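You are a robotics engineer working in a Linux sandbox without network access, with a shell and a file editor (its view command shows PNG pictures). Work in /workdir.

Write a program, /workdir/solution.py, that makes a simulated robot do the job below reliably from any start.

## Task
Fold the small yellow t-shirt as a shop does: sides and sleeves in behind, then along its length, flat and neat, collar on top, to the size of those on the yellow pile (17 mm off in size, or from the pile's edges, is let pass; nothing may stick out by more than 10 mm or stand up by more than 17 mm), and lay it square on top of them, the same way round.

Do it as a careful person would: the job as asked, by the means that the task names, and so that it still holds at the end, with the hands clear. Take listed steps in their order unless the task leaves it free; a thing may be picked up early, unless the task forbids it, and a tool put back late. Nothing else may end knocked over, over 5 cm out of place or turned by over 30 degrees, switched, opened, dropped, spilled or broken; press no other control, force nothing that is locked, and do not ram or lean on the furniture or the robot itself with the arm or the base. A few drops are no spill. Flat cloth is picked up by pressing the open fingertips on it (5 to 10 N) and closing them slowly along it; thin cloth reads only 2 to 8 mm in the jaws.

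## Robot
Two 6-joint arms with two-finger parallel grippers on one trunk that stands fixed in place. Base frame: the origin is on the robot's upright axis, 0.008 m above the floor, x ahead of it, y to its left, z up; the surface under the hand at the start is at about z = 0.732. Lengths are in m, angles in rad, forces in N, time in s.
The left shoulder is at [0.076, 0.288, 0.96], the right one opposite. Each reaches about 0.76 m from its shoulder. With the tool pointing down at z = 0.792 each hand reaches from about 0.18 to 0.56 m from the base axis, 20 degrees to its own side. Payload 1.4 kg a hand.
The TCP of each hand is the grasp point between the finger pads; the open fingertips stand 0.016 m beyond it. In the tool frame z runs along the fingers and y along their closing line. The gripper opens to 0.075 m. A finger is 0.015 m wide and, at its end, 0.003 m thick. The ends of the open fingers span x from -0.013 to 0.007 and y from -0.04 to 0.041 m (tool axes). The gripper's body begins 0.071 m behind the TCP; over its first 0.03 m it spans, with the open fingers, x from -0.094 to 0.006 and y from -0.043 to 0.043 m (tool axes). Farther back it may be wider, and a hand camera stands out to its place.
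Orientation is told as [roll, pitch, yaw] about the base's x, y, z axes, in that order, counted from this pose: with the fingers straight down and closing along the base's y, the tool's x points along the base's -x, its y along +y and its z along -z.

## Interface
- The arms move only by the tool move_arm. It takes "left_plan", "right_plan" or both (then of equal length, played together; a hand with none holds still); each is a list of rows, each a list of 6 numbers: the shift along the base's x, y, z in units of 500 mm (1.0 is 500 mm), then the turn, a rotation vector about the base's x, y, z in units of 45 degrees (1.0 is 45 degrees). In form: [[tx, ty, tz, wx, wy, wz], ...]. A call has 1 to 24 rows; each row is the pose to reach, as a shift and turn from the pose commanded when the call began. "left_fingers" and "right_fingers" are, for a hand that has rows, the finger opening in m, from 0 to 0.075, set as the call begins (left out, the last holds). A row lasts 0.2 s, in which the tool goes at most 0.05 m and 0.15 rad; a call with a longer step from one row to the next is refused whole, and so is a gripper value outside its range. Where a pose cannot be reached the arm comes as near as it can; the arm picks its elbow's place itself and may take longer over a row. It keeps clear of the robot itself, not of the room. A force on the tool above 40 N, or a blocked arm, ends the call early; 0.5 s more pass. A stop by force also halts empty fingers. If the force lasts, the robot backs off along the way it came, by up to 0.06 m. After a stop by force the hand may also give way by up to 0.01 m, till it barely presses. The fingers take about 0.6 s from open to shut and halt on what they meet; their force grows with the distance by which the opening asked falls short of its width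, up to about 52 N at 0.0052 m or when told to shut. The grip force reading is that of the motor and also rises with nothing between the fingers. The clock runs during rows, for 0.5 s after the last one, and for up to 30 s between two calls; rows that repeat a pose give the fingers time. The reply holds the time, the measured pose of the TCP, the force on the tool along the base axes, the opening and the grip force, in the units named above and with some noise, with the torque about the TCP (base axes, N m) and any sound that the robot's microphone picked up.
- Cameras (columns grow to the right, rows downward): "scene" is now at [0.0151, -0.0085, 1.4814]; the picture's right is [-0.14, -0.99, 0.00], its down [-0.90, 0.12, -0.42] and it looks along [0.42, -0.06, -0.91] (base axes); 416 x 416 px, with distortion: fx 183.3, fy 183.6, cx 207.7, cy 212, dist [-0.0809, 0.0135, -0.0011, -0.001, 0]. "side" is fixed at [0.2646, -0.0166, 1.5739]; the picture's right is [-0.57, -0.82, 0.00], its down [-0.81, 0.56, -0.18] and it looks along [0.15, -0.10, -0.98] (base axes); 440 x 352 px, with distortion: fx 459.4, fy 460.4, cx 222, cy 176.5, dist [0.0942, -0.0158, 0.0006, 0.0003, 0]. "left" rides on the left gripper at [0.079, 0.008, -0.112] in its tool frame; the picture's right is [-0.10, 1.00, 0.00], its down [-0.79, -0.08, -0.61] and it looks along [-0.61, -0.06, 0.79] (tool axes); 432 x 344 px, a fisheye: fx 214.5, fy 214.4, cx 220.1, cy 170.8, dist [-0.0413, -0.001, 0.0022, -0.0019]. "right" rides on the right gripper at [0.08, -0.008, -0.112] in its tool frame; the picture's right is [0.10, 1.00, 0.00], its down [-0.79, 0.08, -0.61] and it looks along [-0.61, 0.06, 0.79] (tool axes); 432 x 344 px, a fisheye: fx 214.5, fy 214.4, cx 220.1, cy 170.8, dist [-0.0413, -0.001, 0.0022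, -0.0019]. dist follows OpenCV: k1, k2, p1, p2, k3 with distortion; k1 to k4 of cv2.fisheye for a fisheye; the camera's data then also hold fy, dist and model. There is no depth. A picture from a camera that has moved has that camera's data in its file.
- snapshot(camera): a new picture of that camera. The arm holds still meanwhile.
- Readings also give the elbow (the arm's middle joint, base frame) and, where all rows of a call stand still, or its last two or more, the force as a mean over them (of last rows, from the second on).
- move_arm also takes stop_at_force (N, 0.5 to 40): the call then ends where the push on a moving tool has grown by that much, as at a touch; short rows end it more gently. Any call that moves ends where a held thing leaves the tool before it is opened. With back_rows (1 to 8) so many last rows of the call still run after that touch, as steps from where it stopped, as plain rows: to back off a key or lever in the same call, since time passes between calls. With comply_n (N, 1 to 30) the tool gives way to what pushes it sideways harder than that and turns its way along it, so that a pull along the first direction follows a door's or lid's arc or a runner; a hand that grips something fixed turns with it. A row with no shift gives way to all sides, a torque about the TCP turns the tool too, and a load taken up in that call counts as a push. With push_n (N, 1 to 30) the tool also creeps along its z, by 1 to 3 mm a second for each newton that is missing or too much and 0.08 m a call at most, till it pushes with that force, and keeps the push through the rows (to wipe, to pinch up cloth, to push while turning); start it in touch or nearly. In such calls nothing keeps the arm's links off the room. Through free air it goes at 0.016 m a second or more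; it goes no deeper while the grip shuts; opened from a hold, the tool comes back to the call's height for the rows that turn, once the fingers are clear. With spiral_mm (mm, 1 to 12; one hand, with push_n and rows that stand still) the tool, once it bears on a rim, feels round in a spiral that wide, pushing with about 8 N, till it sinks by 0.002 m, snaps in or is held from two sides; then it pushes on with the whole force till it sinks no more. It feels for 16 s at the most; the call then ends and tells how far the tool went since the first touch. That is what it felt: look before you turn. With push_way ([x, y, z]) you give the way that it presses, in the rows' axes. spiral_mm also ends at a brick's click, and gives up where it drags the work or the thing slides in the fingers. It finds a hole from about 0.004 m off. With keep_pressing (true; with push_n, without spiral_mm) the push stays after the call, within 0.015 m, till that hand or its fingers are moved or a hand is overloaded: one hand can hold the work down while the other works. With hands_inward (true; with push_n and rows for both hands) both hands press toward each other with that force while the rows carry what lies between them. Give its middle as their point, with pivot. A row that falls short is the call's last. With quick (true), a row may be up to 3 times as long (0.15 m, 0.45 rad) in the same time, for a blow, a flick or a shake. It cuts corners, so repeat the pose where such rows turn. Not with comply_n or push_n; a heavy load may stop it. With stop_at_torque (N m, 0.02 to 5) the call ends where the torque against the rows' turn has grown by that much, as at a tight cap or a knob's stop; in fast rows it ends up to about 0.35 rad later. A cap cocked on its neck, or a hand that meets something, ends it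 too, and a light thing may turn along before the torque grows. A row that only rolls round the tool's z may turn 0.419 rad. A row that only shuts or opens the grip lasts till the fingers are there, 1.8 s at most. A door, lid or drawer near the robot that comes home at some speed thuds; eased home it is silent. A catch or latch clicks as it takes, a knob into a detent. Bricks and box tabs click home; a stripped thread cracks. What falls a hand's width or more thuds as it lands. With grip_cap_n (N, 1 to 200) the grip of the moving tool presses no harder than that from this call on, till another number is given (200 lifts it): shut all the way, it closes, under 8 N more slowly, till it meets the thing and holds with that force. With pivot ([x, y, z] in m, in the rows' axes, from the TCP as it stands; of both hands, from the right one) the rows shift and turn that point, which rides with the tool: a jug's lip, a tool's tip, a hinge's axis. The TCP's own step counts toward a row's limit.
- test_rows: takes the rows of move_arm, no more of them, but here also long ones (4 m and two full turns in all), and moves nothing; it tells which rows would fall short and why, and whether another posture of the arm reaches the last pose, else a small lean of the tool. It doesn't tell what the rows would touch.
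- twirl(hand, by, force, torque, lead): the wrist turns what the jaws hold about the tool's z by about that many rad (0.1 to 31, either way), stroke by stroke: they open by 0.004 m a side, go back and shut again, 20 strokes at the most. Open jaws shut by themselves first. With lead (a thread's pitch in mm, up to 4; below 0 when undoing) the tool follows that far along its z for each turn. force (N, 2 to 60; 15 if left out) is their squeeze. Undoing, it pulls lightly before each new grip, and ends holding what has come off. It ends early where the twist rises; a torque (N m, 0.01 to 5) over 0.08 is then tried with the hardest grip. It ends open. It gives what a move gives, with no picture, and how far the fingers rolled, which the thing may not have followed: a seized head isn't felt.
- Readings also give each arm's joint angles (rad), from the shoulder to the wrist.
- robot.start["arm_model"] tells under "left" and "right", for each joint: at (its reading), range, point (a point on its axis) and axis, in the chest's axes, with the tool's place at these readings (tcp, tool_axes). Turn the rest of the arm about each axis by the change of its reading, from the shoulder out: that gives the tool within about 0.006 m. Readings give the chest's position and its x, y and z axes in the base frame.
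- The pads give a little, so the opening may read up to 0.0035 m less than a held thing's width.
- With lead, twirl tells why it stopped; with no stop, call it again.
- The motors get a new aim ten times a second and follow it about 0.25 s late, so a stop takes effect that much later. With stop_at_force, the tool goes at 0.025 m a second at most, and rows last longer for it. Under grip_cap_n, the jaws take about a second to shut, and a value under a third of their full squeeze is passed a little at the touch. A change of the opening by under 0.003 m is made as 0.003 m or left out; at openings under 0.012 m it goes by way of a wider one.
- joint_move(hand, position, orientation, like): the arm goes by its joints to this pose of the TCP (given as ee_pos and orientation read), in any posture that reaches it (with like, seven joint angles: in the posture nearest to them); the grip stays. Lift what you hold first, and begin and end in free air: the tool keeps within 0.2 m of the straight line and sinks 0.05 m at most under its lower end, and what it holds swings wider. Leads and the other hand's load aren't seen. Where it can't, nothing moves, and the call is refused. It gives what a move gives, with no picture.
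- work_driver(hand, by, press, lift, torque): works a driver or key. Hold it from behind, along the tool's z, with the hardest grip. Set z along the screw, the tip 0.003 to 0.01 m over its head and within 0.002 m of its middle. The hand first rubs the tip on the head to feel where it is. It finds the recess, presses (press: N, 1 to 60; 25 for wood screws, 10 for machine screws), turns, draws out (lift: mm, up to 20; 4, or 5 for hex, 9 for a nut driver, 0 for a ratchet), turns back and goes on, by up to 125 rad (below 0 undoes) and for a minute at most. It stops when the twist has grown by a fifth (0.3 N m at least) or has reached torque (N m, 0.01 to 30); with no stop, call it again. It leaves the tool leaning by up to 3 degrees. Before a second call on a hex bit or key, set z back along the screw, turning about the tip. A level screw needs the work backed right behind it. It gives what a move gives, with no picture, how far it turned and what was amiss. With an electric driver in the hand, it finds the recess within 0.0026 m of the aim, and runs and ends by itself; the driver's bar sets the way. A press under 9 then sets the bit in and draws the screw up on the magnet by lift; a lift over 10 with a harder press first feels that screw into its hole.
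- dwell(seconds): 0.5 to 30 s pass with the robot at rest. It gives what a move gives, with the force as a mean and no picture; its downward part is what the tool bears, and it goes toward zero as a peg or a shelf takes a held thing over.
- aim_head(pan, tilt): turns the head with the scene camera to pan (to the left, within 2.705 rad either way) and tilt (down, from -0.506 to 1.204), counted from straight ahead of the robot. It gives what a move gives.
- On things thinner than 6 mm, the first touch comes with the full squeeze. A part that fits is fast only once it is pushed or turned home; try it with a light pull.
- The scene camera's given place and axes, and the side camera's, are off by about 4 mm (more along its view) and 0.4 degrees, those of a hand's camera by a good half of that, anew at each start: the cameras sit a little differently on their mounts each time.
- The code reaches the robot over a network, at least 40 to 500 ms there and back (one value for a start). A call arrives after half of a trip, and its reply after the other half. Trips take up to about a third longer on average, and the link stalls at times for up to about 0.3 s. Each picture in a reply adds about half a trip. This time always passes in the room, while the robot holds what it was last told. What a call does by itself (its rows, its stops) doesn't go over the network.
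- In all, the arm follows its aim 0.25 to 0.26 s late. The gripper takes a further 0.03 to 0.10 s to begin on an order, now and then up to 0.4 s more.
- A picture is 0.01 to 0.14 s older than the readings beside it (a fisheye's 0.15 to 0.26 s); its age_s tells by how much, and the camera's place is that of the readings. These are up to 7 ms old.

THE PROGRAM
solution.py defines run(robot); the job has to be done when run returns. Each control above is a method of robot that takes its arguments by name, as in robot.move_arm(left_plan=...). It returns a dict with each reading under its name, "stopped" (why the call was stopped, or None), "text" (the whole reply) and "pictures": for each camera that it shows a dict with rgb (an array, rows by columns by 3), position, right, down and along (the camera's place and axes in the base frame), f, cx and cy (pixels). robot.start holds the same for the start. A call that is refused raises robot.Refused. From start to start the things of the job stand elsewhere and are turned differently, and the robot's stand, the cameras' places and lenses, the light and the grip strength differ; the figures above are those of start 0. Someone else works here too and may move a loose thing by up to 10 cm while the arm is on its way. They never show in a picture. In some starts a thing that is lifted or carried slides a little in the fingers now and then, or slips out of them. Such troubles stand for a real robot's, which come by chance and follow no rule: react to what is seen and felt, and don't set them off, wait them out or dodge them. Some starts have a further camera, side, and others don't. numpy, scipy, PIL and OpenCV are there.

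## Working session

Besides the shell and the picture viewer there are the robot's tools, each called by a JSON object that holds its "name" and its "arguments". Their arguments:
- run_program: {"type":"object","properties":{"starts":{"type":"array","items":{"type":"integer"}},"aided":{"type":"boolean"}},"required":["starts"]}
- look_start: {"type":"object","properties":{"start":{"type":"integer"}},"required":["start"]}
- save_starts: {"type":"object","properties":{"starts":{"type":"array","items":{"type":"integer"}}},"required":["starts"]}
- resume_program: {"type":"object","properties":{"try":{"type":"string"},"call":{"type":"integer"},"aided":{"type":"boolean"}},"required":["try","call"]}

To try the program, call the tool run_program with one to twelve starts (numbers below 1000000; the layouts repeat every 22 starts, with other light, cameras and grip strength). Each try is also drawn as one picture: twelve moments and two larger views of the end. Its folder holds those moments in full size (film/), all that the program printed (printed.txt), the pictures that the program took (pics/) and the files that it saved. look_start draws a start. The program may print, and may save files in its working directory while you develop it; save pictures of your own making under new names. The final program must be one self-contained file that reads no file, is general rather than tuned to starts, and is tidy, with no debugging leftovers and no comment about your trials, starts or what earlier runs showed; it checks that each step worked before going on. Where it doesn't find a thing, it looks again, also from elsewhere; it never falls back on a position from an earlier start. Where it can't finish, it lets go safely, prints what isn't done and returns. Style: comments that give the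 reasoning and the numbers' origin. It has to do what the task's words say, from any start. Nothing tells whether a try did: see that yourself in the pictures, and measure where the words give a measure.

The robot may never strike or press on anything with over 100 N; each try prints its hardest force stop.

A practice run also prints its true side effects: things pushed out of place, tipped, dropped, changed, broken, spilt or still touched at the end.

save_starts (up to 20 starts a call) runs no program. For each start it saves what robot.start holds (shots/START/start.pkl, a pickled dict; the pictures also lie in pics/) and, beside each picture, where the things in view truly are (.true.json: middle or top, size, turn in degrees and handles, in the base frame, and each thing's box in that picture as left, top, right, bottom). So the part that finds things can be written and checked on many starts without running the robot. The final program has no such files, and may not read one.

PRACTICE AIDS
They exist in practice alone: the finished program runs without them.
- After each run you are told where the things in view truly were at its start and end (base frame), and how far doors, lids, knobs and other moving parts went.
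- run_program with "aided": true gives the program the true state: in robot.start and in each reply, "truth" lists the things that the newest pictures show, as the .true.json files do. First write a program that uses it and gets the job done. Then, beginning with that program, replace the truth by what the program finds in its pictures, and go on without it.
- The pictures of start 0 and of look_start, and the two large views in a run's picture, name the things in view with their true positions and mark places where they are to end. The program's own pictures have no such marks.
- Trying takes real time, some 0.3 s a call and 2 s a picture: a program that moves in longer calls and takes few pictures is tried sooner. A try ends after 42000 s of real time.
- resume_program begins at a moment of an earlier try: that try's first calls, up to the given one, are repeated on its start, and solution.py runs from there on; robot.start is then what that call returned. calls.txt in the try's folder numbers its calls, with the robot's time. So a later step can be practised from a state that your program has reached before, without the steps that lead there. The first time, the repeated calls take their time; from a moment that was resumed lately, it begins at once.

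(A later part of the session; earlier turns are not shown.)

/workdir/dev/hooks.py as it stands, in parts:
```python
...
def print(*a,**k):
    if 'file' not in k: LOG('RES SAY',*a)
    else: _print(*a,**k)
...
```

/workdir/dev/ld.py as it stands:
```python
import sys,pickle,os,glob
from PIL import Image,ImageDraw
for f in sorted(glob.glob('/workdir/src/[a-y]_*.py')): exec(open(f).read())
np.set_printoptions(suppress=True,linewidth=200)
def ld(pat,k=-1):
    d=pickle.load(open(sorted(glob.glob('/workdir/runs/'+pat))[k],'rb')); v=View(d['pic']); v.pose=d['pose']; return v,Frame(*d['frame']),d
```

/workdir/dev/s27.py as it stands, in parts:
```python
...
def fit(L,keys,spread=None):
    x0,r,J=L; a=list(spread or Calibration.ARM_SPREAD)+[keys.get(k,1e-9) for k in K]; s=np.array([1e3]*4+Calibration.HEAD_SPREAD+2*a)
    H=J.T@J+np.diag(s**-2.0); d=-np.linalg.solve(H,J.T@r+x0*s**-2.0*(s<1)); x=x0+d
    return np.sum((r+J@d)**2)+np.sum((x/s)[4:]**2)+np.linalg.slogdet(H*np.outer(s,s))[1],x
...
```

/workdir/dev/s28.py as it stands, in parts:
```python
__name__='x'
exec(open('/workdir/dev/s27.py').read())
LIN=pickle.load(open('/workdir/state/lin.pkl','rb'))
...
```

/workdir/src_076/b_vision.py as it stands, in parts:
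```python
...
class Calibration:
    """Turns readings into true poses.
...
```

View /tmp/a.png

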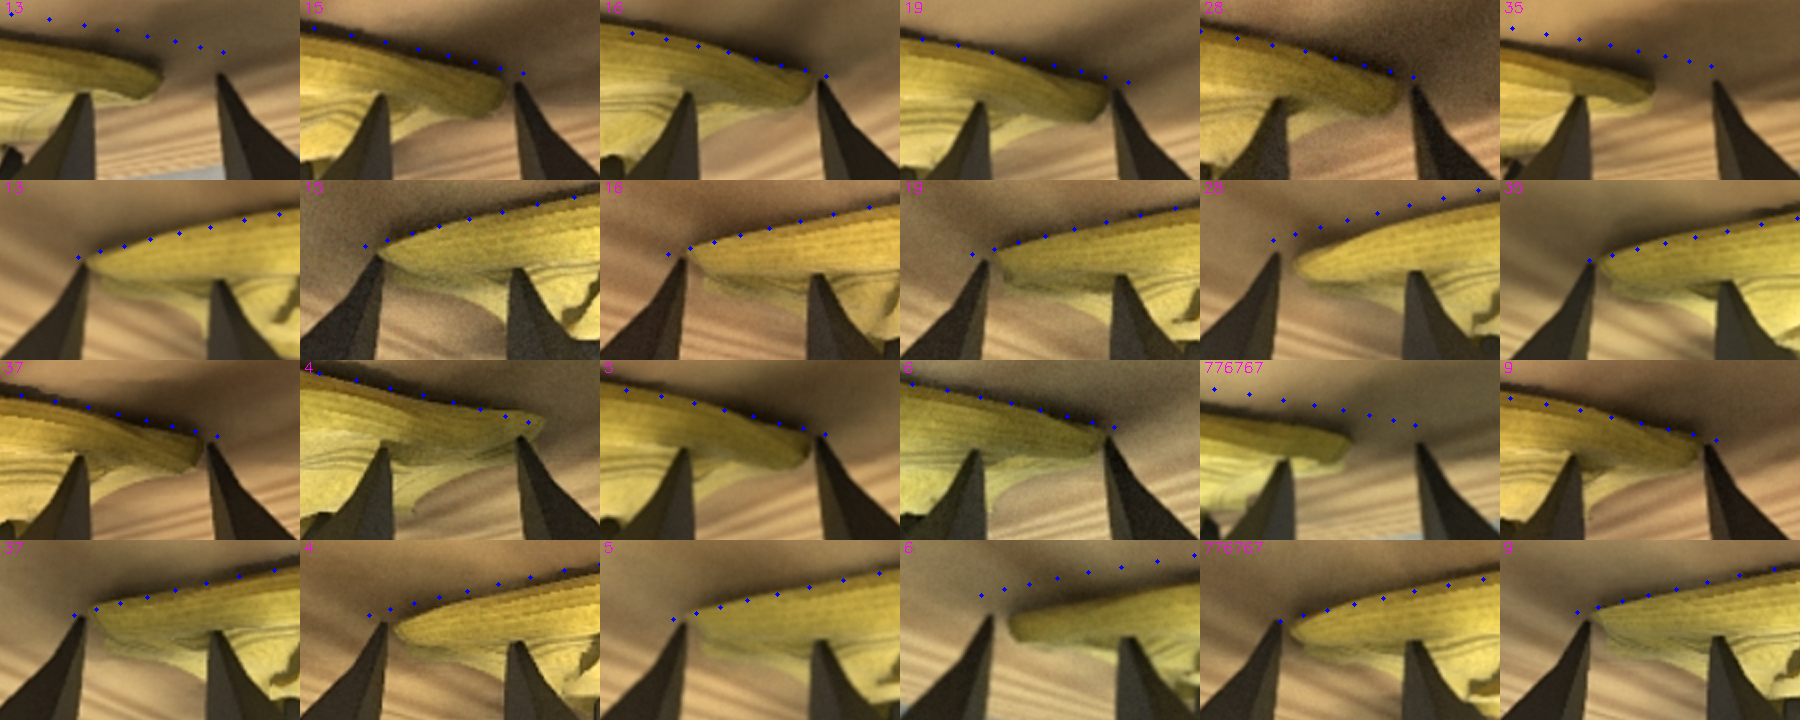

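```bash
cd /workdir; python3 - <<'E'
import pickle,numpy as np
rows=pickle.load(open('/tmp/s32.pkl','rb'))
np.set_printoptions(precision=0,suppress=True,linewidth=200)
print('cam(6) mount xyz, tilt xy, zeros(6), sag')
for h in ('left','right'):
  for L in range(22):
    E=np.array([r['errors'][h] for r in rows if r['L']==L])*1e3
    print(h[0],'%2d'%L,len(E),' '.join('%4.0f'%x for x in E.mean(0)[6:]),' | sd',' '.join('%2.0f'%x for x in E.std(0)[6:]))
E
cat dev/s27.py dev/s26.py
```

```text
cam(6) mount xyz, tilt xy, zeros(6), sag
l  0 4   18    6   -5   -4  -14    1   20   -3   72  -23  -33   12  | sd  1  1  1  1  1  1  3  1  2  1  3  2
l  1 13    9   -4   -1   -3  -18    0   19    9   16   15   44   15  | sd  1  1  1  1  4  2  4  4  3  2  2  3
l  2 5    4   -1   -1    2  -11   -2    9    6   -3    8    2   16  | sd  1  1  1  1  5  1  7  2  1  2  2  7
l  3 5   10   -1   -4    1  -17   -8   16    5   29   24   27   14  | sd  2  0  1  1  3  2  4  2  2  0  3  4
l  4 5   28   -1   -4    3   -4   -5   11    4  103   19    3   17  | sd  1  1  1  1  1  2  3  3  3  1  2  5
l  5 7   11    1   -1   -3  -17    1   24    6   23    3  -24   15  | sd  1  1  1  1  1  1  1  2  1  1  2  2
l  6 10   -3    2   -2    2  -11    1   11    4  -29  -12  -21   13  | sd  1  1  1  1  2  2  3  3  3  1  3  3
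l  7 5  -10    1    1    4  -20   13   15   22  -78  -38   -4   21  | sd  1  1  1  1  3  2  4  1  1  1  3  1
l  8 4   18    3   -2   -4  -15   -1   14   16   43   10  -77   12  | sd  1  1  1  2  3  2  3  1  2  1  2  1
l  9 6    7    2   -1    1   -9   10   20   -3   16  -32    1   16  | sd  1  1  1  2  2  2  3  5  4  1  0  2
l 10 4   21    1   -6    1  -29    8   33   -1   77  -31   25   12  | sd  0  1  1  1  1  1  1  2  3  1  2  5
l 11 4    2   -1   -2   -1  -12    8   14    2   -7  -31   67    9  | sd  1  0  0  1  1  1  1  2  3  1  2  2
l 12 4   -1   -2   -2    3  -14   -7   14    3  -21   17   14   12  | sd  1  0  0  0  1  1  2  1  2  1  1  2
l 13 6  -23   -3    0   13   -4   18    4  -15  -78  -36   51   21  | sd  2  0  1  1  2  2  2  2  2  1  2  3
l 14 7   -7   -0   -2   -1  -14    0   15   -2  -41   -9   39   12  | sd  1  1  1  1  2  1  1  2  1  1  1  4
l 15 3   13   -4   -3    3  -11   -8   10    4   42   42  -35   16  | sd  1  1  2  4  1  0  3  3  4  1  2  2
l 16 5    1   -0   -1   -0   -9    2   15    4  -17    3  -12   19  | sd  0  1  1  1  2  1  2  2  2  1  1  1
l 17 4    2   -5    0    1  -10  -11   20    1   -5   31   85   16  | sd  0  1  0  2  3  1  4  1  1  1  0  1
l 18 3    7    0   -2   -1  -16    3   17    5    9  -20   31   15  | sd  1  1  1  1  4  1  4  1  1  1  1  3
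l 19 4   12    3   -4    2  -24    3   26    2   36  -11  -48   11  | sd  1  1  1  2  1  1  3  1  2  1  1  1
l 20 4    1    0   -1   -1   -9    3   16   -1  -11   -8   20   16  | sd  1  1  0  2  3  1  3  3  5  2  1  3
l 21 5   21    1   -2    2  -21   -9   24   11   65   19  -42   16  | sd  1  1  1  1  1  1  2  1  1  1  2  2
r  0 4    2   -1   -1   -0  -18  -12   21    5   -7   37  -33   11  | sd  1  0  1  1  2  1  2  1  1  1  0  4
r  1 13   -4   -0   -0    3  -15   -1   20   -1  -22    2  -16   16  | sd  1  1  1  2  3  2  3  3  4  1  5  5
r  2 5    8   -1   -3    4  -25    9   23    9   17  -26   49   12  | sd  1  1  1  1  2  1  2  1  2  1  2  1
r  3 5   -8   -2   -1    4  -18   -4   24   -4  -44   19   -6    7  | sd  1  1  1  2  2  1  3  2  2  0  1  2
r  4 5  -13   -2    0   -3  -18   -4   27   -3  -69   18   -2   12  | sd  1  0  1  2  2  2  4  2  2  1  2  3
r  5 7    0    1   -0    3   -6    3   18   -1  -14  -19   12   15  | sd  1  1  0  1  1  1  1  2  2  2  1  1
r  6 10  -14    1    0   -1  -20   -3   28   -4  -58   -7    6   14  | sd  2  1  1  2  3  1  3  3  3  1  3  2
r  7 5    6    0   -1    7  -10    6   19    4   12  -26   39   19  | sd  1  1  1  2  1  1  2  2  0  1  6  3
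r  8 4    8   -1   -4    3  -12   -7   24  -10   29   24  -23   13  | sd  1  1  1  2  2  1  3  2  2  1  0  1
r  9 6   -0   -2   -0    1  -12   -5   17    5  -21   18   -8   15  | sd  1  1  1  2  1  1  2  1  2  0  2  4
r 10 4   -6   -1    1    3  -12   -6   22   -1  -32   16  -31   14  | sd  1  1  1  1  1  2  1  3  4  1  1  3
r 11 4   17   -0   -4    5  -14   -3   20    6   55  -10   10   11  | sd  1  1  1  2  2  2  3  3  3  0  2  2
r 12 4   -1   -1   -1   -1   -7   -7    7    9  -28   19  -35    8  | sd  1  0  0  1  2  1  1  1  1  0  0  3
r 13 6   23   -0   -4   10  -19    7   24   10   77  -22    0   13  | sd  1  0  1  1  2  2  2  3  3  1  2  2
r 14 7   -3    0   -1   -0  -12    2   15    3  -26  -10   -8   11  | sd  1  1  1  3  4  2  4  3  2  2  2  3
r 15 3  -14   -0   -0    4  -25    1   28    3  -71   -5  -12   12  | sd  1  1  1  2  2  1  4  1  1  0  1  0
r 16 5    9   -4   -4   -2  -19  -15   29    0   20   61   -8   11  | sd  0  1  1  3  2  1  3  3  4  1  2  2
r 17 4   16    2   -4    3  -17   10   25    2   53  -22  -47   12  | sd  1  1  1  1  1  1  1  1  0  1  2  1
r 18 3  -10    4   -1   -0  -13    6   19   -8  -42  -32  -79   13  | sd  1  1  0  1  1  2  2  3  3  0  3  2
r 19 4   -5   -4   -2    4  -16  -14   25   -7  -29   45   10   12  | sd  1  1  0  1  1  1  2  3  2  0  1  2
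r 20 4   11   -3   -2    4   -4   -2   13    0   38   15   34   15  | sd  1  1  1  1  2  1  2  2  2  0  3  2
r 21 5   -1    1   -4    0  -17   -5   23  -11   -7   22 -109   10  | sd  1  1  1  2  2  2  4  4  3  1  3  2
"""which extra terms of the arm model lower the misfit"""
import sys
exec(open('/workdir/dev/ld.py').read())
np.set_printoptions(precision=1,suppress=True,linewidth=220)
D=pickle.load(open('/workdir/state/shots.pkl','rb'))
def mkview(l): v=View.__new__(View); v.lens,v.told=l; v.pose=v.told; return v
def fwd(hand,q,x):
    """x: dict of geometric errors"""
    g=lambda k:x.get(k,0.0)
    swing=rot_z(q[0]); upper=swing@rot_x(g('tw1'))@rot_y(q[1]); fore=upper@rot([g('tw2x'),0,g('tw2z')])@rot_y(q[2]-np.pi/2)
    wrist=fore@rot([g('tw3x'),0,g('tw3z')])@rot_y(q[3]); flange=wrist@rot_x(g('tw4'))@rot_z(q[4])@rot_y(g('tw5'))@rot_x(q[5])
    p=shoulder(hand)+swing@[0.02+g('l0'),g('l0y'),0]+(UPPER_ARM+g('l1'))*upper[:,2]+fore@(FOREARM*(1+4*g('l2')))+(WRIST+g('l3'))*wrist[:,0]
    return p+flange@(HAND+[g('hx'),g('hy'),g('hz')]),flange@rot([0,g('ty'),g('tz')])@FLANGE
def true_pose(hand,tcp,axes,e,x,prev=None):
    g=lambda k:x.get(k,0.0)
    q=inverse(hand,tcp,axes)[0]; J,mt,ma=forward(hand,q); p=q[1]+q[2]+q[3]-np.pi/2
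    dq=e[11:17]+[0,0,0,0,e[17]*np.sin(q[4])*np.cos(q[1]+q[2]+q[3]),0]
    r=np.linalg.norm((J-J[0])[:,:2],axis=1); r[1]=UPPER_ARM*np.sin(q[1]); rh=r[3]+0.1*np.cos(p)*np.cos(q[4])
    dq=dq+[0,g('sag1')*(0.5*r[1]+0.5*r[2]+rh-0.7)/0.5,g('sag2')*(0.5*r[2]+rh-1.5*r[1]-0.35)/0.25,g('sag3')*np.cos(p)*np.cos(q[4]),0,g('sag5')*np.cos(p)*np.sin(q[5])]
    mid=np.array([-0.6*SIDE[hand],0.5,1.6,0.8,0,0])
    dq=dq+[g('gain%d'%k)*(q[k]-mid[k])+g('quad%d'%k)*(q[k]-mid[k])**2 for k in range(6)]
    if prev is not None: dq=dq+[g('lash%d'%k)*np.sign(q[k]-prev[k]) for k in range(6)]
    dq=dq+[0,0,0,g('gl3')*np.tanh(10*(np.cos(p)*0.17-0.044*np.sin(p)*np.cos(q[5])*0.5)/0.17),g('gl4')*np.tanh(10*q[4]),0]
    t,a=fwd(hand,q+dq,x); tilt=rot([e[9],e[10],0.0]); t=shoulder(hand)+e[6:9]+tilt@(t-shoulder(hand))
    return tcp+t-mt,tilt@a@ma.T@axes
EXTRA={**{k:0.01 for k in 'tw1 tw2x tw2z tw3x tw3z tw4 tw5 ty tz'.split()},**{k:0.005 for k in 'l0 l0y l1 l2 l3 hx hy hz'.split()},
       **{k:0.02 for k in 'sag1 sag2 sag3 sag5'.split()},**{f'{n}{k}':s for n,s in (('gain',0.02),('quad',0.02),('lash',0.005)) for k in range(6)},'gl3':0.01,'gl4':0.01}
K=list(EXTRA); N=18+len(K)
def linear(T):
    shots=[(c,mkview(v),r,e) for c,v,r,e in T['shots']]; tips=[(h,mkview(v),e,f) for h,v,e,f in T['tips']]
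    parts={'scene':slice(4,10),'left':slice(10,10+N),'right':slice(10+N,10+2*N)}
    def f(x):
        F=Frame(*x[:4]); rows=[]; prev=dict(PARK)
        for c,v,rd,(local,found,across) in shots:
            e=x[parts[c]]; p,A=v.told
            if c in HANDS:
                t,a=true_pose(c,*rd,e,dict(zip(K,e[18:])),prev[c]); prev[c]=inverse(c,*rd)[0]; R=a@rd[1].T; p,A=t+R@(p-rd[0]),R@A
            rows.append((2.0 if c=='scene' else 0.4)*np.sum((v.project(F.at(*local.T),(p+A@e[:3],A@rot(e[3:6])))-found)*across,1))
        for h,v,ends,found in tips:
            e,(p,A)=x[parts[h]],v.told; rows.append((v.project(ends,(p+A@e[:3],A@rot(e[3:6])))-found).ravel())
        return np.concatenate(rows)
    z=np.zeros(len(K)); E=T['errors']; x0=np.concatenate([T['S'],E['scene'],E['left'],z,E['right'],z]); r=f(x0)
    return x0,r,np.stack([(f(x0+s)-r)/1e-6 for s in 1e-6*np.eye(len(x0))],1)
def fit(L,keys,spread=None):
    x0,r,J=L; a=list(spread or Calibration.ARM_SPREAD)+[keys.get(k,1e-9) for k in K]; s=np.array([1e3]*4+Calibration.HEAD_SPREAD+2*a)
    H=J.T@J+np.diag(s**-2.0); d=-np.linalg.solve(H,J.T@r+x0*s**-2.0*(s<1)); x=x0+d
    return np.sum((r+J@d)**2)+np.sum((x/s)[4:]**2)+np.linalg.slogdet(H*np.outer(s,s))[1],x
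if __name__=='__main__':
    LIN={(L,k):linear(T) for L in sorted(D) for k,T in enumerate(D[L])}; pickle.dump(LIN,open('/workdir/state/lin.pkl','wb'))
    keys={}
    for _ in range(6):
        base=np.array([fit(l,keys)[0] for l in LIN.values()])
        gain={k:base-[fit(l,{**keys,k:EXTRA[k]})[0] for l in LIN.values()] for k in K if k not in keys}
        top=sorted(gain,key=lambda k:-gain[k].mean()); print('base %.0f'%base.mean(),[(k,round(gain[k].mean(),1),round(gain[k][26:28].mean())) for k in top[:7]]); print('   ',gain[top[0]][::2].round())
        keys[top[0]]=EXTRA[top[0]]
"""cache the calibration shots of the newest clean tries, two per layout"""
import sys
src=open('/workdir/dev/clean.py').read().split("ds=sorted")[0]; exec(src)
def NOTE(*a): pass
KEEP={}
so=Calibration.solve
def solve(s,shots,shirt): r=so(s,shots,shirt); KEEP.update(shots=list(shots),misfit=r[1]); return r
Calibration.solve=solve
out={}
lite=lambda v:({k:x for k,x in v.lens.items() if k!='rgb'},v.told)
for d in sorted(glob.glob('/workdir/runs/0[67]*_start*/cal.pkl'))[::-1]:
    d=d[:-8]; L=int(d.split('start')[1])%22
    if len(out.setdefault(L,[]))>=2: continue
    rig=Fake(d); S=calibrate(rig); cal=rig.cal
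    out[L].append(dict(name=d.split('/')[-1],S=(*S.origin,S.yaw),errors=cal.errors,shots=[(c,lite(v),r,e) for c,v,r,e in KEEP['shots']],tips=[(h,lite(v),e,f) for h,v,e,f in cal.fingertips]))
pickle.dump(out,open('/workdir/state/shots.pkl','wb')); print({L:len(v) for L,v in out.items()})
```

```bash
cd /workdir; cat > dev/s35.py <<'E'
__name__='x'
exec(open('/workdir/dev/s27.py').read())
LIN=pickle.load(open('/workdir/state/lin.pkl','rb'))
S=np.array(Calibration.ARM_SPREAD)
def sp(**k):
    s=S.copy()
    for n,v in k.items(): s[dict(x=6,y=7,z=8,tx=9,ty=10,q0=11,q1=12,q2=13)[n]]=v
    return list(s)
base=np.array([fit(l,{})[0] for l in LIN.values()])
def test(name,keys,s):
    R=[fit(l,keys,s) for l in LIN.values()]; g=base-[r[0] for r in R]
    print(name.ljust(22),'gain %.1f'%g.mean(),g.reshape(-1,2).mean(1).round().astype(int)); return np.array([r[1] for r in R])
test('y wide',{},sp(y=0.02))
test('yz wide',{},sp(y=0.02,z=0.02))
test('radial',{'l0':0.02},sp(x=0.005))
test('radial+l0y',{'l0':0.02,'l0y':0.02},sp(x=0.005))
test('hand',{'hx':0.02,'hy':0.02,'hz':0.02},sp(x=0.005))
test('joints',{},sp(x=0.005,q0=0.05,q1=0.1,q2=0.1))
X=test('all',{'l0':0.02,'l0y':0.02,'hx':0.02,'hy':0.02,'hz':0.02},sp(y=0.02,z=0.02,q0=0.03))
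names='c0 c1 c2 c3 c4 c5 x y z tx ty q0 q1 q2 q3 q4 q5 sag'.split()+K
for h,o in (('left',10),('right',10+N)):
    E=X[:,o:o+N]; A=np.c_[E[:,14:17],np.ones(len(E))]
    for n in 'x y z tx ty q0 q1 q2 l0 l0y hx hy hz'.split():
        y=E[:,names.index(n)]; c=np.linalg.lstsq(A,y,rcond=None)[0]; print(h,n.ljust(4),'per q3,q4,q5 %6.3f %6.3f %6.3f  const %5.1f  rest %.1f'%(*c[:3],c[3]*1e3,np.std(y-A@c)*1e3))
E
python3 dev/s35.py
```

```text
y wide                 gain -4.9 [-4 -5 -5 -5 -5 -5 -5 -5 -5 -5 -5 -5 -5 -5 -5 -5 -4 -4 -5 -5 -5 -5]
yz wide                gain -9.0 [ -7  -9 -10  -9  -9 -10 -10 -10  -8 -10  -8  -9 -10  -9 -10  -9  -8  -8  -9  -8  -9  -9]
radial                 gain -11.5 [-15  -6  -5  -8 -28  -6  -7  -5 -16  -5 -18 -12  -3 -42  -5 -12  -4 -12  -9 -10  -8 -18]
radial+l0y             gain -18.8 [-23 -12 -13 -17 -35  -8 -16  -8 -25  -9 -27 -22 -12 -37 -14 -21 -13 -19 -18 -19 -17 -27]
hand                   gain -3.6 [ -9   6  12   7 -21 -10 -13  13  -5  19 -17  -3  -8 -36 -11  -2   0   3  15  -3  -4 -12]
joints                 gain -19.1 [-21 -14 -13 -16 -41 -14 -17 -12 -24 -11 -25 -20 -11 -47 -14 -23 -10 -18 -16 -14 -16 -24]
all                    gain -26.4 [-34 -24 -21 -22 -24 -36 -38 -10 -27  -9 -33 -26 -42 -15 -43 -24 -30 -21 -12 -28 -30 -30]
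left x    per q3,q4,q5  0.229  0.030 -0.030  const   3.2  rest 2.7
left y    per q3,q4,q5  0.005 -0.063 -0.041  const  -3.7  rest 1.6
left z    per q3,q4,q5 -0.050  0.044  0.005  const  -2.9  rest 2.2
left tx   per q3,q4,q5 -0.020  0.021 -0.013  const  -0.6  rest 2.8
left ty   per q3,q4,q5 -0.044  0.108  0.007  const -15.7  rest 5.4
left q0   per q3,q4,q5 -0.054 -0.298  0.000  const   3.3  rest 3.9
left q1   per q3,q4,q5  0.083 -0.139  0.043  const  21.2  rest 5.5
left q2   per q3,q4,q5 -0.049  0.118 -0.089  const   8.4  rest 5.4
left l0   per q3,q4,q5 -0.005  0.009  0.007  const   0.3  rest 1.2
left l0y  per q3,q4,q5  0.017 -0.001 -0.005  const   1.2  rest 1.7
left hx   per q3,q4,q5 -0.008  0.008  0.007  const  -3.0  rest 1.6
left hy   per q3,q4,q5  0.002 -0.003  0.004  const   3.3  rest 0.6
left hz   per q3,q4,q5 -0.005  0.005 -0.003  const  -0.1  rest 0.6
right x    per q3,q4,q5  0.249 -0.004  0.018  const   3.7  rest 2.0
right y    per q3,q4,q5 -0.006 -0.080 -0.031  const   2.2  rest 1.9
right z    per q3,q4,q5 -0.033 -0.002 -0.011  const  -2.9  rest 2.1
right tx   per q3,q4,q5  0.043 -0.024 -0.002  const   3.6  rest 3.3
right ty   per q3,q4,q5  0.023 -0.018  0.013  const -15.6  rest 6.4
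right q0   per q3,q4,q5  0.019 -0.285  0.009  const  -1.1  rest 2.9
right q1   per q3,q4,q5 -0.016  0.051 -0.036  const  22.7  rest 6.6
right q2   per q3,q4,q5  0.064 -0.016  0.016  const   5.3  rest 5.8
right l0   per q3,q4,q5  0.008  0.012 -0.017  const  -0.6  rest 1.7
right l0y  per q3,q4,q5  0.006  0.007 -0.002  const  -0.9  rest 1.2
right hx   per q3,q4,q5  0.003  0.019 -0.014  const  -2.5  rest 1.4
right hy   per q3,q4,q5 -0.005  0.001  0.009  const  -1.8  rest 0.6
right hz   per q3,q4,q5  0.001  0.000  0.002  const  -0.9  rest 0.6
```

```bash
cd /workdir && ls && wc -l src/*.py && cat src/d_cal.py
```

```text
dev
old
pics
runs
shots
solution.py
solution_057.py
solution_058.py
solution_060.py
solution_061.py
solution_062.py
solution_063.py
solution_065.py
solution_069.py
solution_070.py
solution_071.py
solution_076.py
src
src_034
src_043
src_045
src_047
src_050
src_055
src_057
src_058
src_060
src_061
src_062
src_063
src_065
src_069
src_070
src_071
src_076
start0
state
  152 src/a_geom.py
  323 src/b_vision.py
  174 src/c_rig.py
  143 src/d_cal.py
  185 src/e_hand.py
  300 src/f_fold.py
  309 src/g_place.py
 1586 total


# ---------------------------------------------------------------------------
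# Finding the shirt and the pile
# ---------------------------------------------------------------------------

# Where the head looks for things, in this order: ahead, then to both sides.
GLANCES = [(0.45, 0.0), (0.4, -0.3), (0.4, 0.3), (0.2, -0.5), (0.2, 0.5)]
# Swing from the shirt's bearing, reach, height, pitch, lean and roll: spread over the poses of the work.
CALIBRATION_POSES = [(0.2, 0.40, 0.20, 0.15, 0.0, 0.0), (0.4, 0.52, 0.11, 0.45, 0.1, 0.6),
                     (0.3, 0.33, 0.11, 0.1, -0.3, 1.1), (0.0, 0.42, 0.10, 0.1, 0.2, 0.2),
                     (0.0, 0.58, 0.12, 0.55, 0.1, -0.4), (-0.45, 0.47, 0.11, 0.1, 0.1, -1.1),
                     (-0.3, 0.30, 0.11, 0.45, 0.2, -1.0), (0.1, 0.26, 0.15, 0.4, -0.1, 0.0)]
# How far a hand's yaw, pitch and lean may be off where the arm can't take the pose asked.
FREE = np.array([0.5, 0.8, 1.3])        # in the air
LOOSE = np.array([0.6, 0.6, 0.5])       # with cloth in the jaws
LEVEL = np.array([0.4, 0.6, 0.01])      # at a pinch, where both fingertips must touch
EXACT = np.array([0.02, 0.75, 0.02])    # sliding cloth, which turns with the hand
STEADY = np.array([0.15, 0.06, 0.08])   # aiming the hand's camera


def first_plan(planner, options):
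    """The plan for the first option that the arms can carry out."""
    trouble = Trouble("there is no room to work in")
    for option in options:
        try:
            return planner(option)
        except Trouble as why:
            trouble = why
    raise trouble


def find_flat_shirt(rig):
    for glance in GLANCES:
        rig.face(glance)
        view = rig.look()
        guess = search(view, PATTERN, Frame(0.2, 0.0, rig.cal.table, 0.0), CLOTH_EDGE, 0.7, np.pi, 0.008)
        # Before calibration the table may seem 2 cm nearer or farther, so the shape is judged at a free size.
        if fit_outline(view, PATTERN, guess, CLOTH_EDGE, height_known=False)[1] > 0.5:
            return fit_outline(view, PATTERN, guess, CLOTH_EDGE)[0]
    raise Trouble("no flat yellow shirt was found")


def calibrate(rig):
    """Find the flat shirt and use it to calibrate the cameras and arms. Returns its frame."""
    def shoot(camera):
        view = rig.look(camera)
        reading = rig.reading(camera) if camera in HANDS else None
        edges = cal.match(view, shirt)
        if edges is not None:
            shots.append((camera, view, reading, edges))
            if reading:
                cal.note_fingertips(camera, view, reading)
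        return view

    for _ in range(3):
        cal = rig.cal = Calibration()
        shirt = find_flat_shirt(rig)
        middle, shots = shirt.at(0.23, 0.0), []
        for aside in (-0.45, 0.25, -0.1):
            rig.face(middle + [0.0, aside, 0.0])
            before = shoot("scene")
        for hand in HANDS:
            side = SIDE[hand]
            for k, (swing, reach, height, pitch, lean, roll) in enumerate(CALIBRATION_POSES):
                arm = Frame(*shoulder(hand)[:2], cal.table, bearing(hand, middle) + side * swing)
                axes = aim(arm.yaw, pitch, side * lean) @ rot_z(side * roll)
                # A pose too close to the beam is taken farther out, or not at all.
                tips = [tip for tip in arm.at(reach + np.array([0.0, 0.04, 0.08]), 0.0, height)
                        if rig.room(hand, tip, axes).min() > -0.05]
                if tips:
                    rig.travel({hand: (tips[0], axes)})
                    shoot(hand)
                if k == 0:      # the first pose is high; the low ones need the arm's worst error known
                    shirt = cal.solve(shots, shirt)[0]
            rig.park([hand])
        shirt, misfit = cal.solve(shots, shirt)
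        cameras, before.pose = [shot[0] for shot in shots], cal.camera_pose("scene", before, None)
        if misfit < 1.0 and min(map(cameras.count, HANDS)) >= 4 and not disturbed(before, rig.look(), cal.table):
            return shirt
    raise Trouble("the cameras and arms could not be calibrated")


def look_from_above(rig, thing):
    """A hand camera's picture from straight over a folded shirt, which shows its outline and not its sides."""
    def plan(option):
        back, hand, heading = option
        # So placed, the camera has the shirt's width just between the fingers and the picture's rim.
        # That stays so if, for want of reach, the hand is swung back about the shirt's near end.
        end = Frame(*thing.origin, wrap(2 * thing.yaw) / 2).moved(-0.115, 0.0)
        tip = end.at(*rot_y(-back) @ [0.155, 0.02 * heading, 0.215])
        return {hand: rig.ease(hand, tip, (end.yaw + heading * np.pi / 2, -0.03, -(0.4 + back) * heading), STEADY)}

    goal = first_plan(plan, [(back, hand, heading * SIDE[hand]) for back in np.arange(0.0, 0.9, 0.15)
                             for hand in by_nearness(thing.origin) for heading in (1, -1)])
    rig.travel(goal, fingers=OPEN)
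    view = rig.look(*goal)
    view.warmth[:] = 1.0        # nothing hides the cloth from here: all that isn't yellow lies beyond its edge
    rig.park()
    return view


def fit_pile(view, guess):
    """The top shirt's frame and the share of its outline seen. Its size in the picture tells its height."""
    places = [search(view, FOLDED, guess.moved(0, 0, k * np.pi / 2), PILE_EDGE, 0.12, 0.8, 0.004) for k in range(4)]
    fits = [fit_outline(view, FOLDED, place, PILE_EDGE, (16, 8, 4), height_known=False) for place in places]
    return max(fits, key=lambda fit: fit[1])


def find_pile(rig):
    """Find the pile with the head, near where it was if that is known, and measure it from above."""
    facing, tries = rig.facing, [(rig.pile.origin, 0.12)] if rig.pile else []
    for spot, span in tries + [(glance, 0.4) for glance in GLANCES[1:]]:
        rig.face(spot)
        # From the head the pile's top and sides are one patch, which is centred at about half its height.
        guess = search(rig.look(), FOLDED, Frame(*spot[:2], rig.cal.table, 0.0), 0.02, span, np.pi / 2, 0.008)
        guess = guess.moved(0, 0, w=0.04)
        try:
            pile, share = fit_pile(look_from_above(rig, guess), guess)
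        except Trouble:
            continue
        NOTE("pile", share * 100, (rig.pile.local(pile.origin) if rig.pile else pile.origin) * 1e3, np.degrees(pile.yaw))
        if share > 0.78 and 0.015 < pile.origin[2] - rig.cal.table < 0.1:
            rig.pile = pile
            rig.face(facing)
            return
    raise Trouble("the yellow pile was not found")


def look_for(rig, spot, locate):
    """locate(view, span) on a picture from the head; failing that, with the head turned and over a wider span."""
    def attempt(aside):
        if aside is not None:
            rig.face(spot + [0.0, aside, 0.0])
        view = rig.look()
        # Between the pile's rim and its print, no table should show.
        if np.mean(view.classes(rig.pile.at(*outline_points(0.8 * FOLDED)[0].T, PILE_EDGE)) < 0) > 0.2:
            print("The pile has been moved; looking for it again.")
            find_pile(rig)
            view = rig.look()
        return locate(view, 0.15 if aside is None else 0.22)

    return first_plan(attempt, (None, 0.0, 0.25, -0.25))
```

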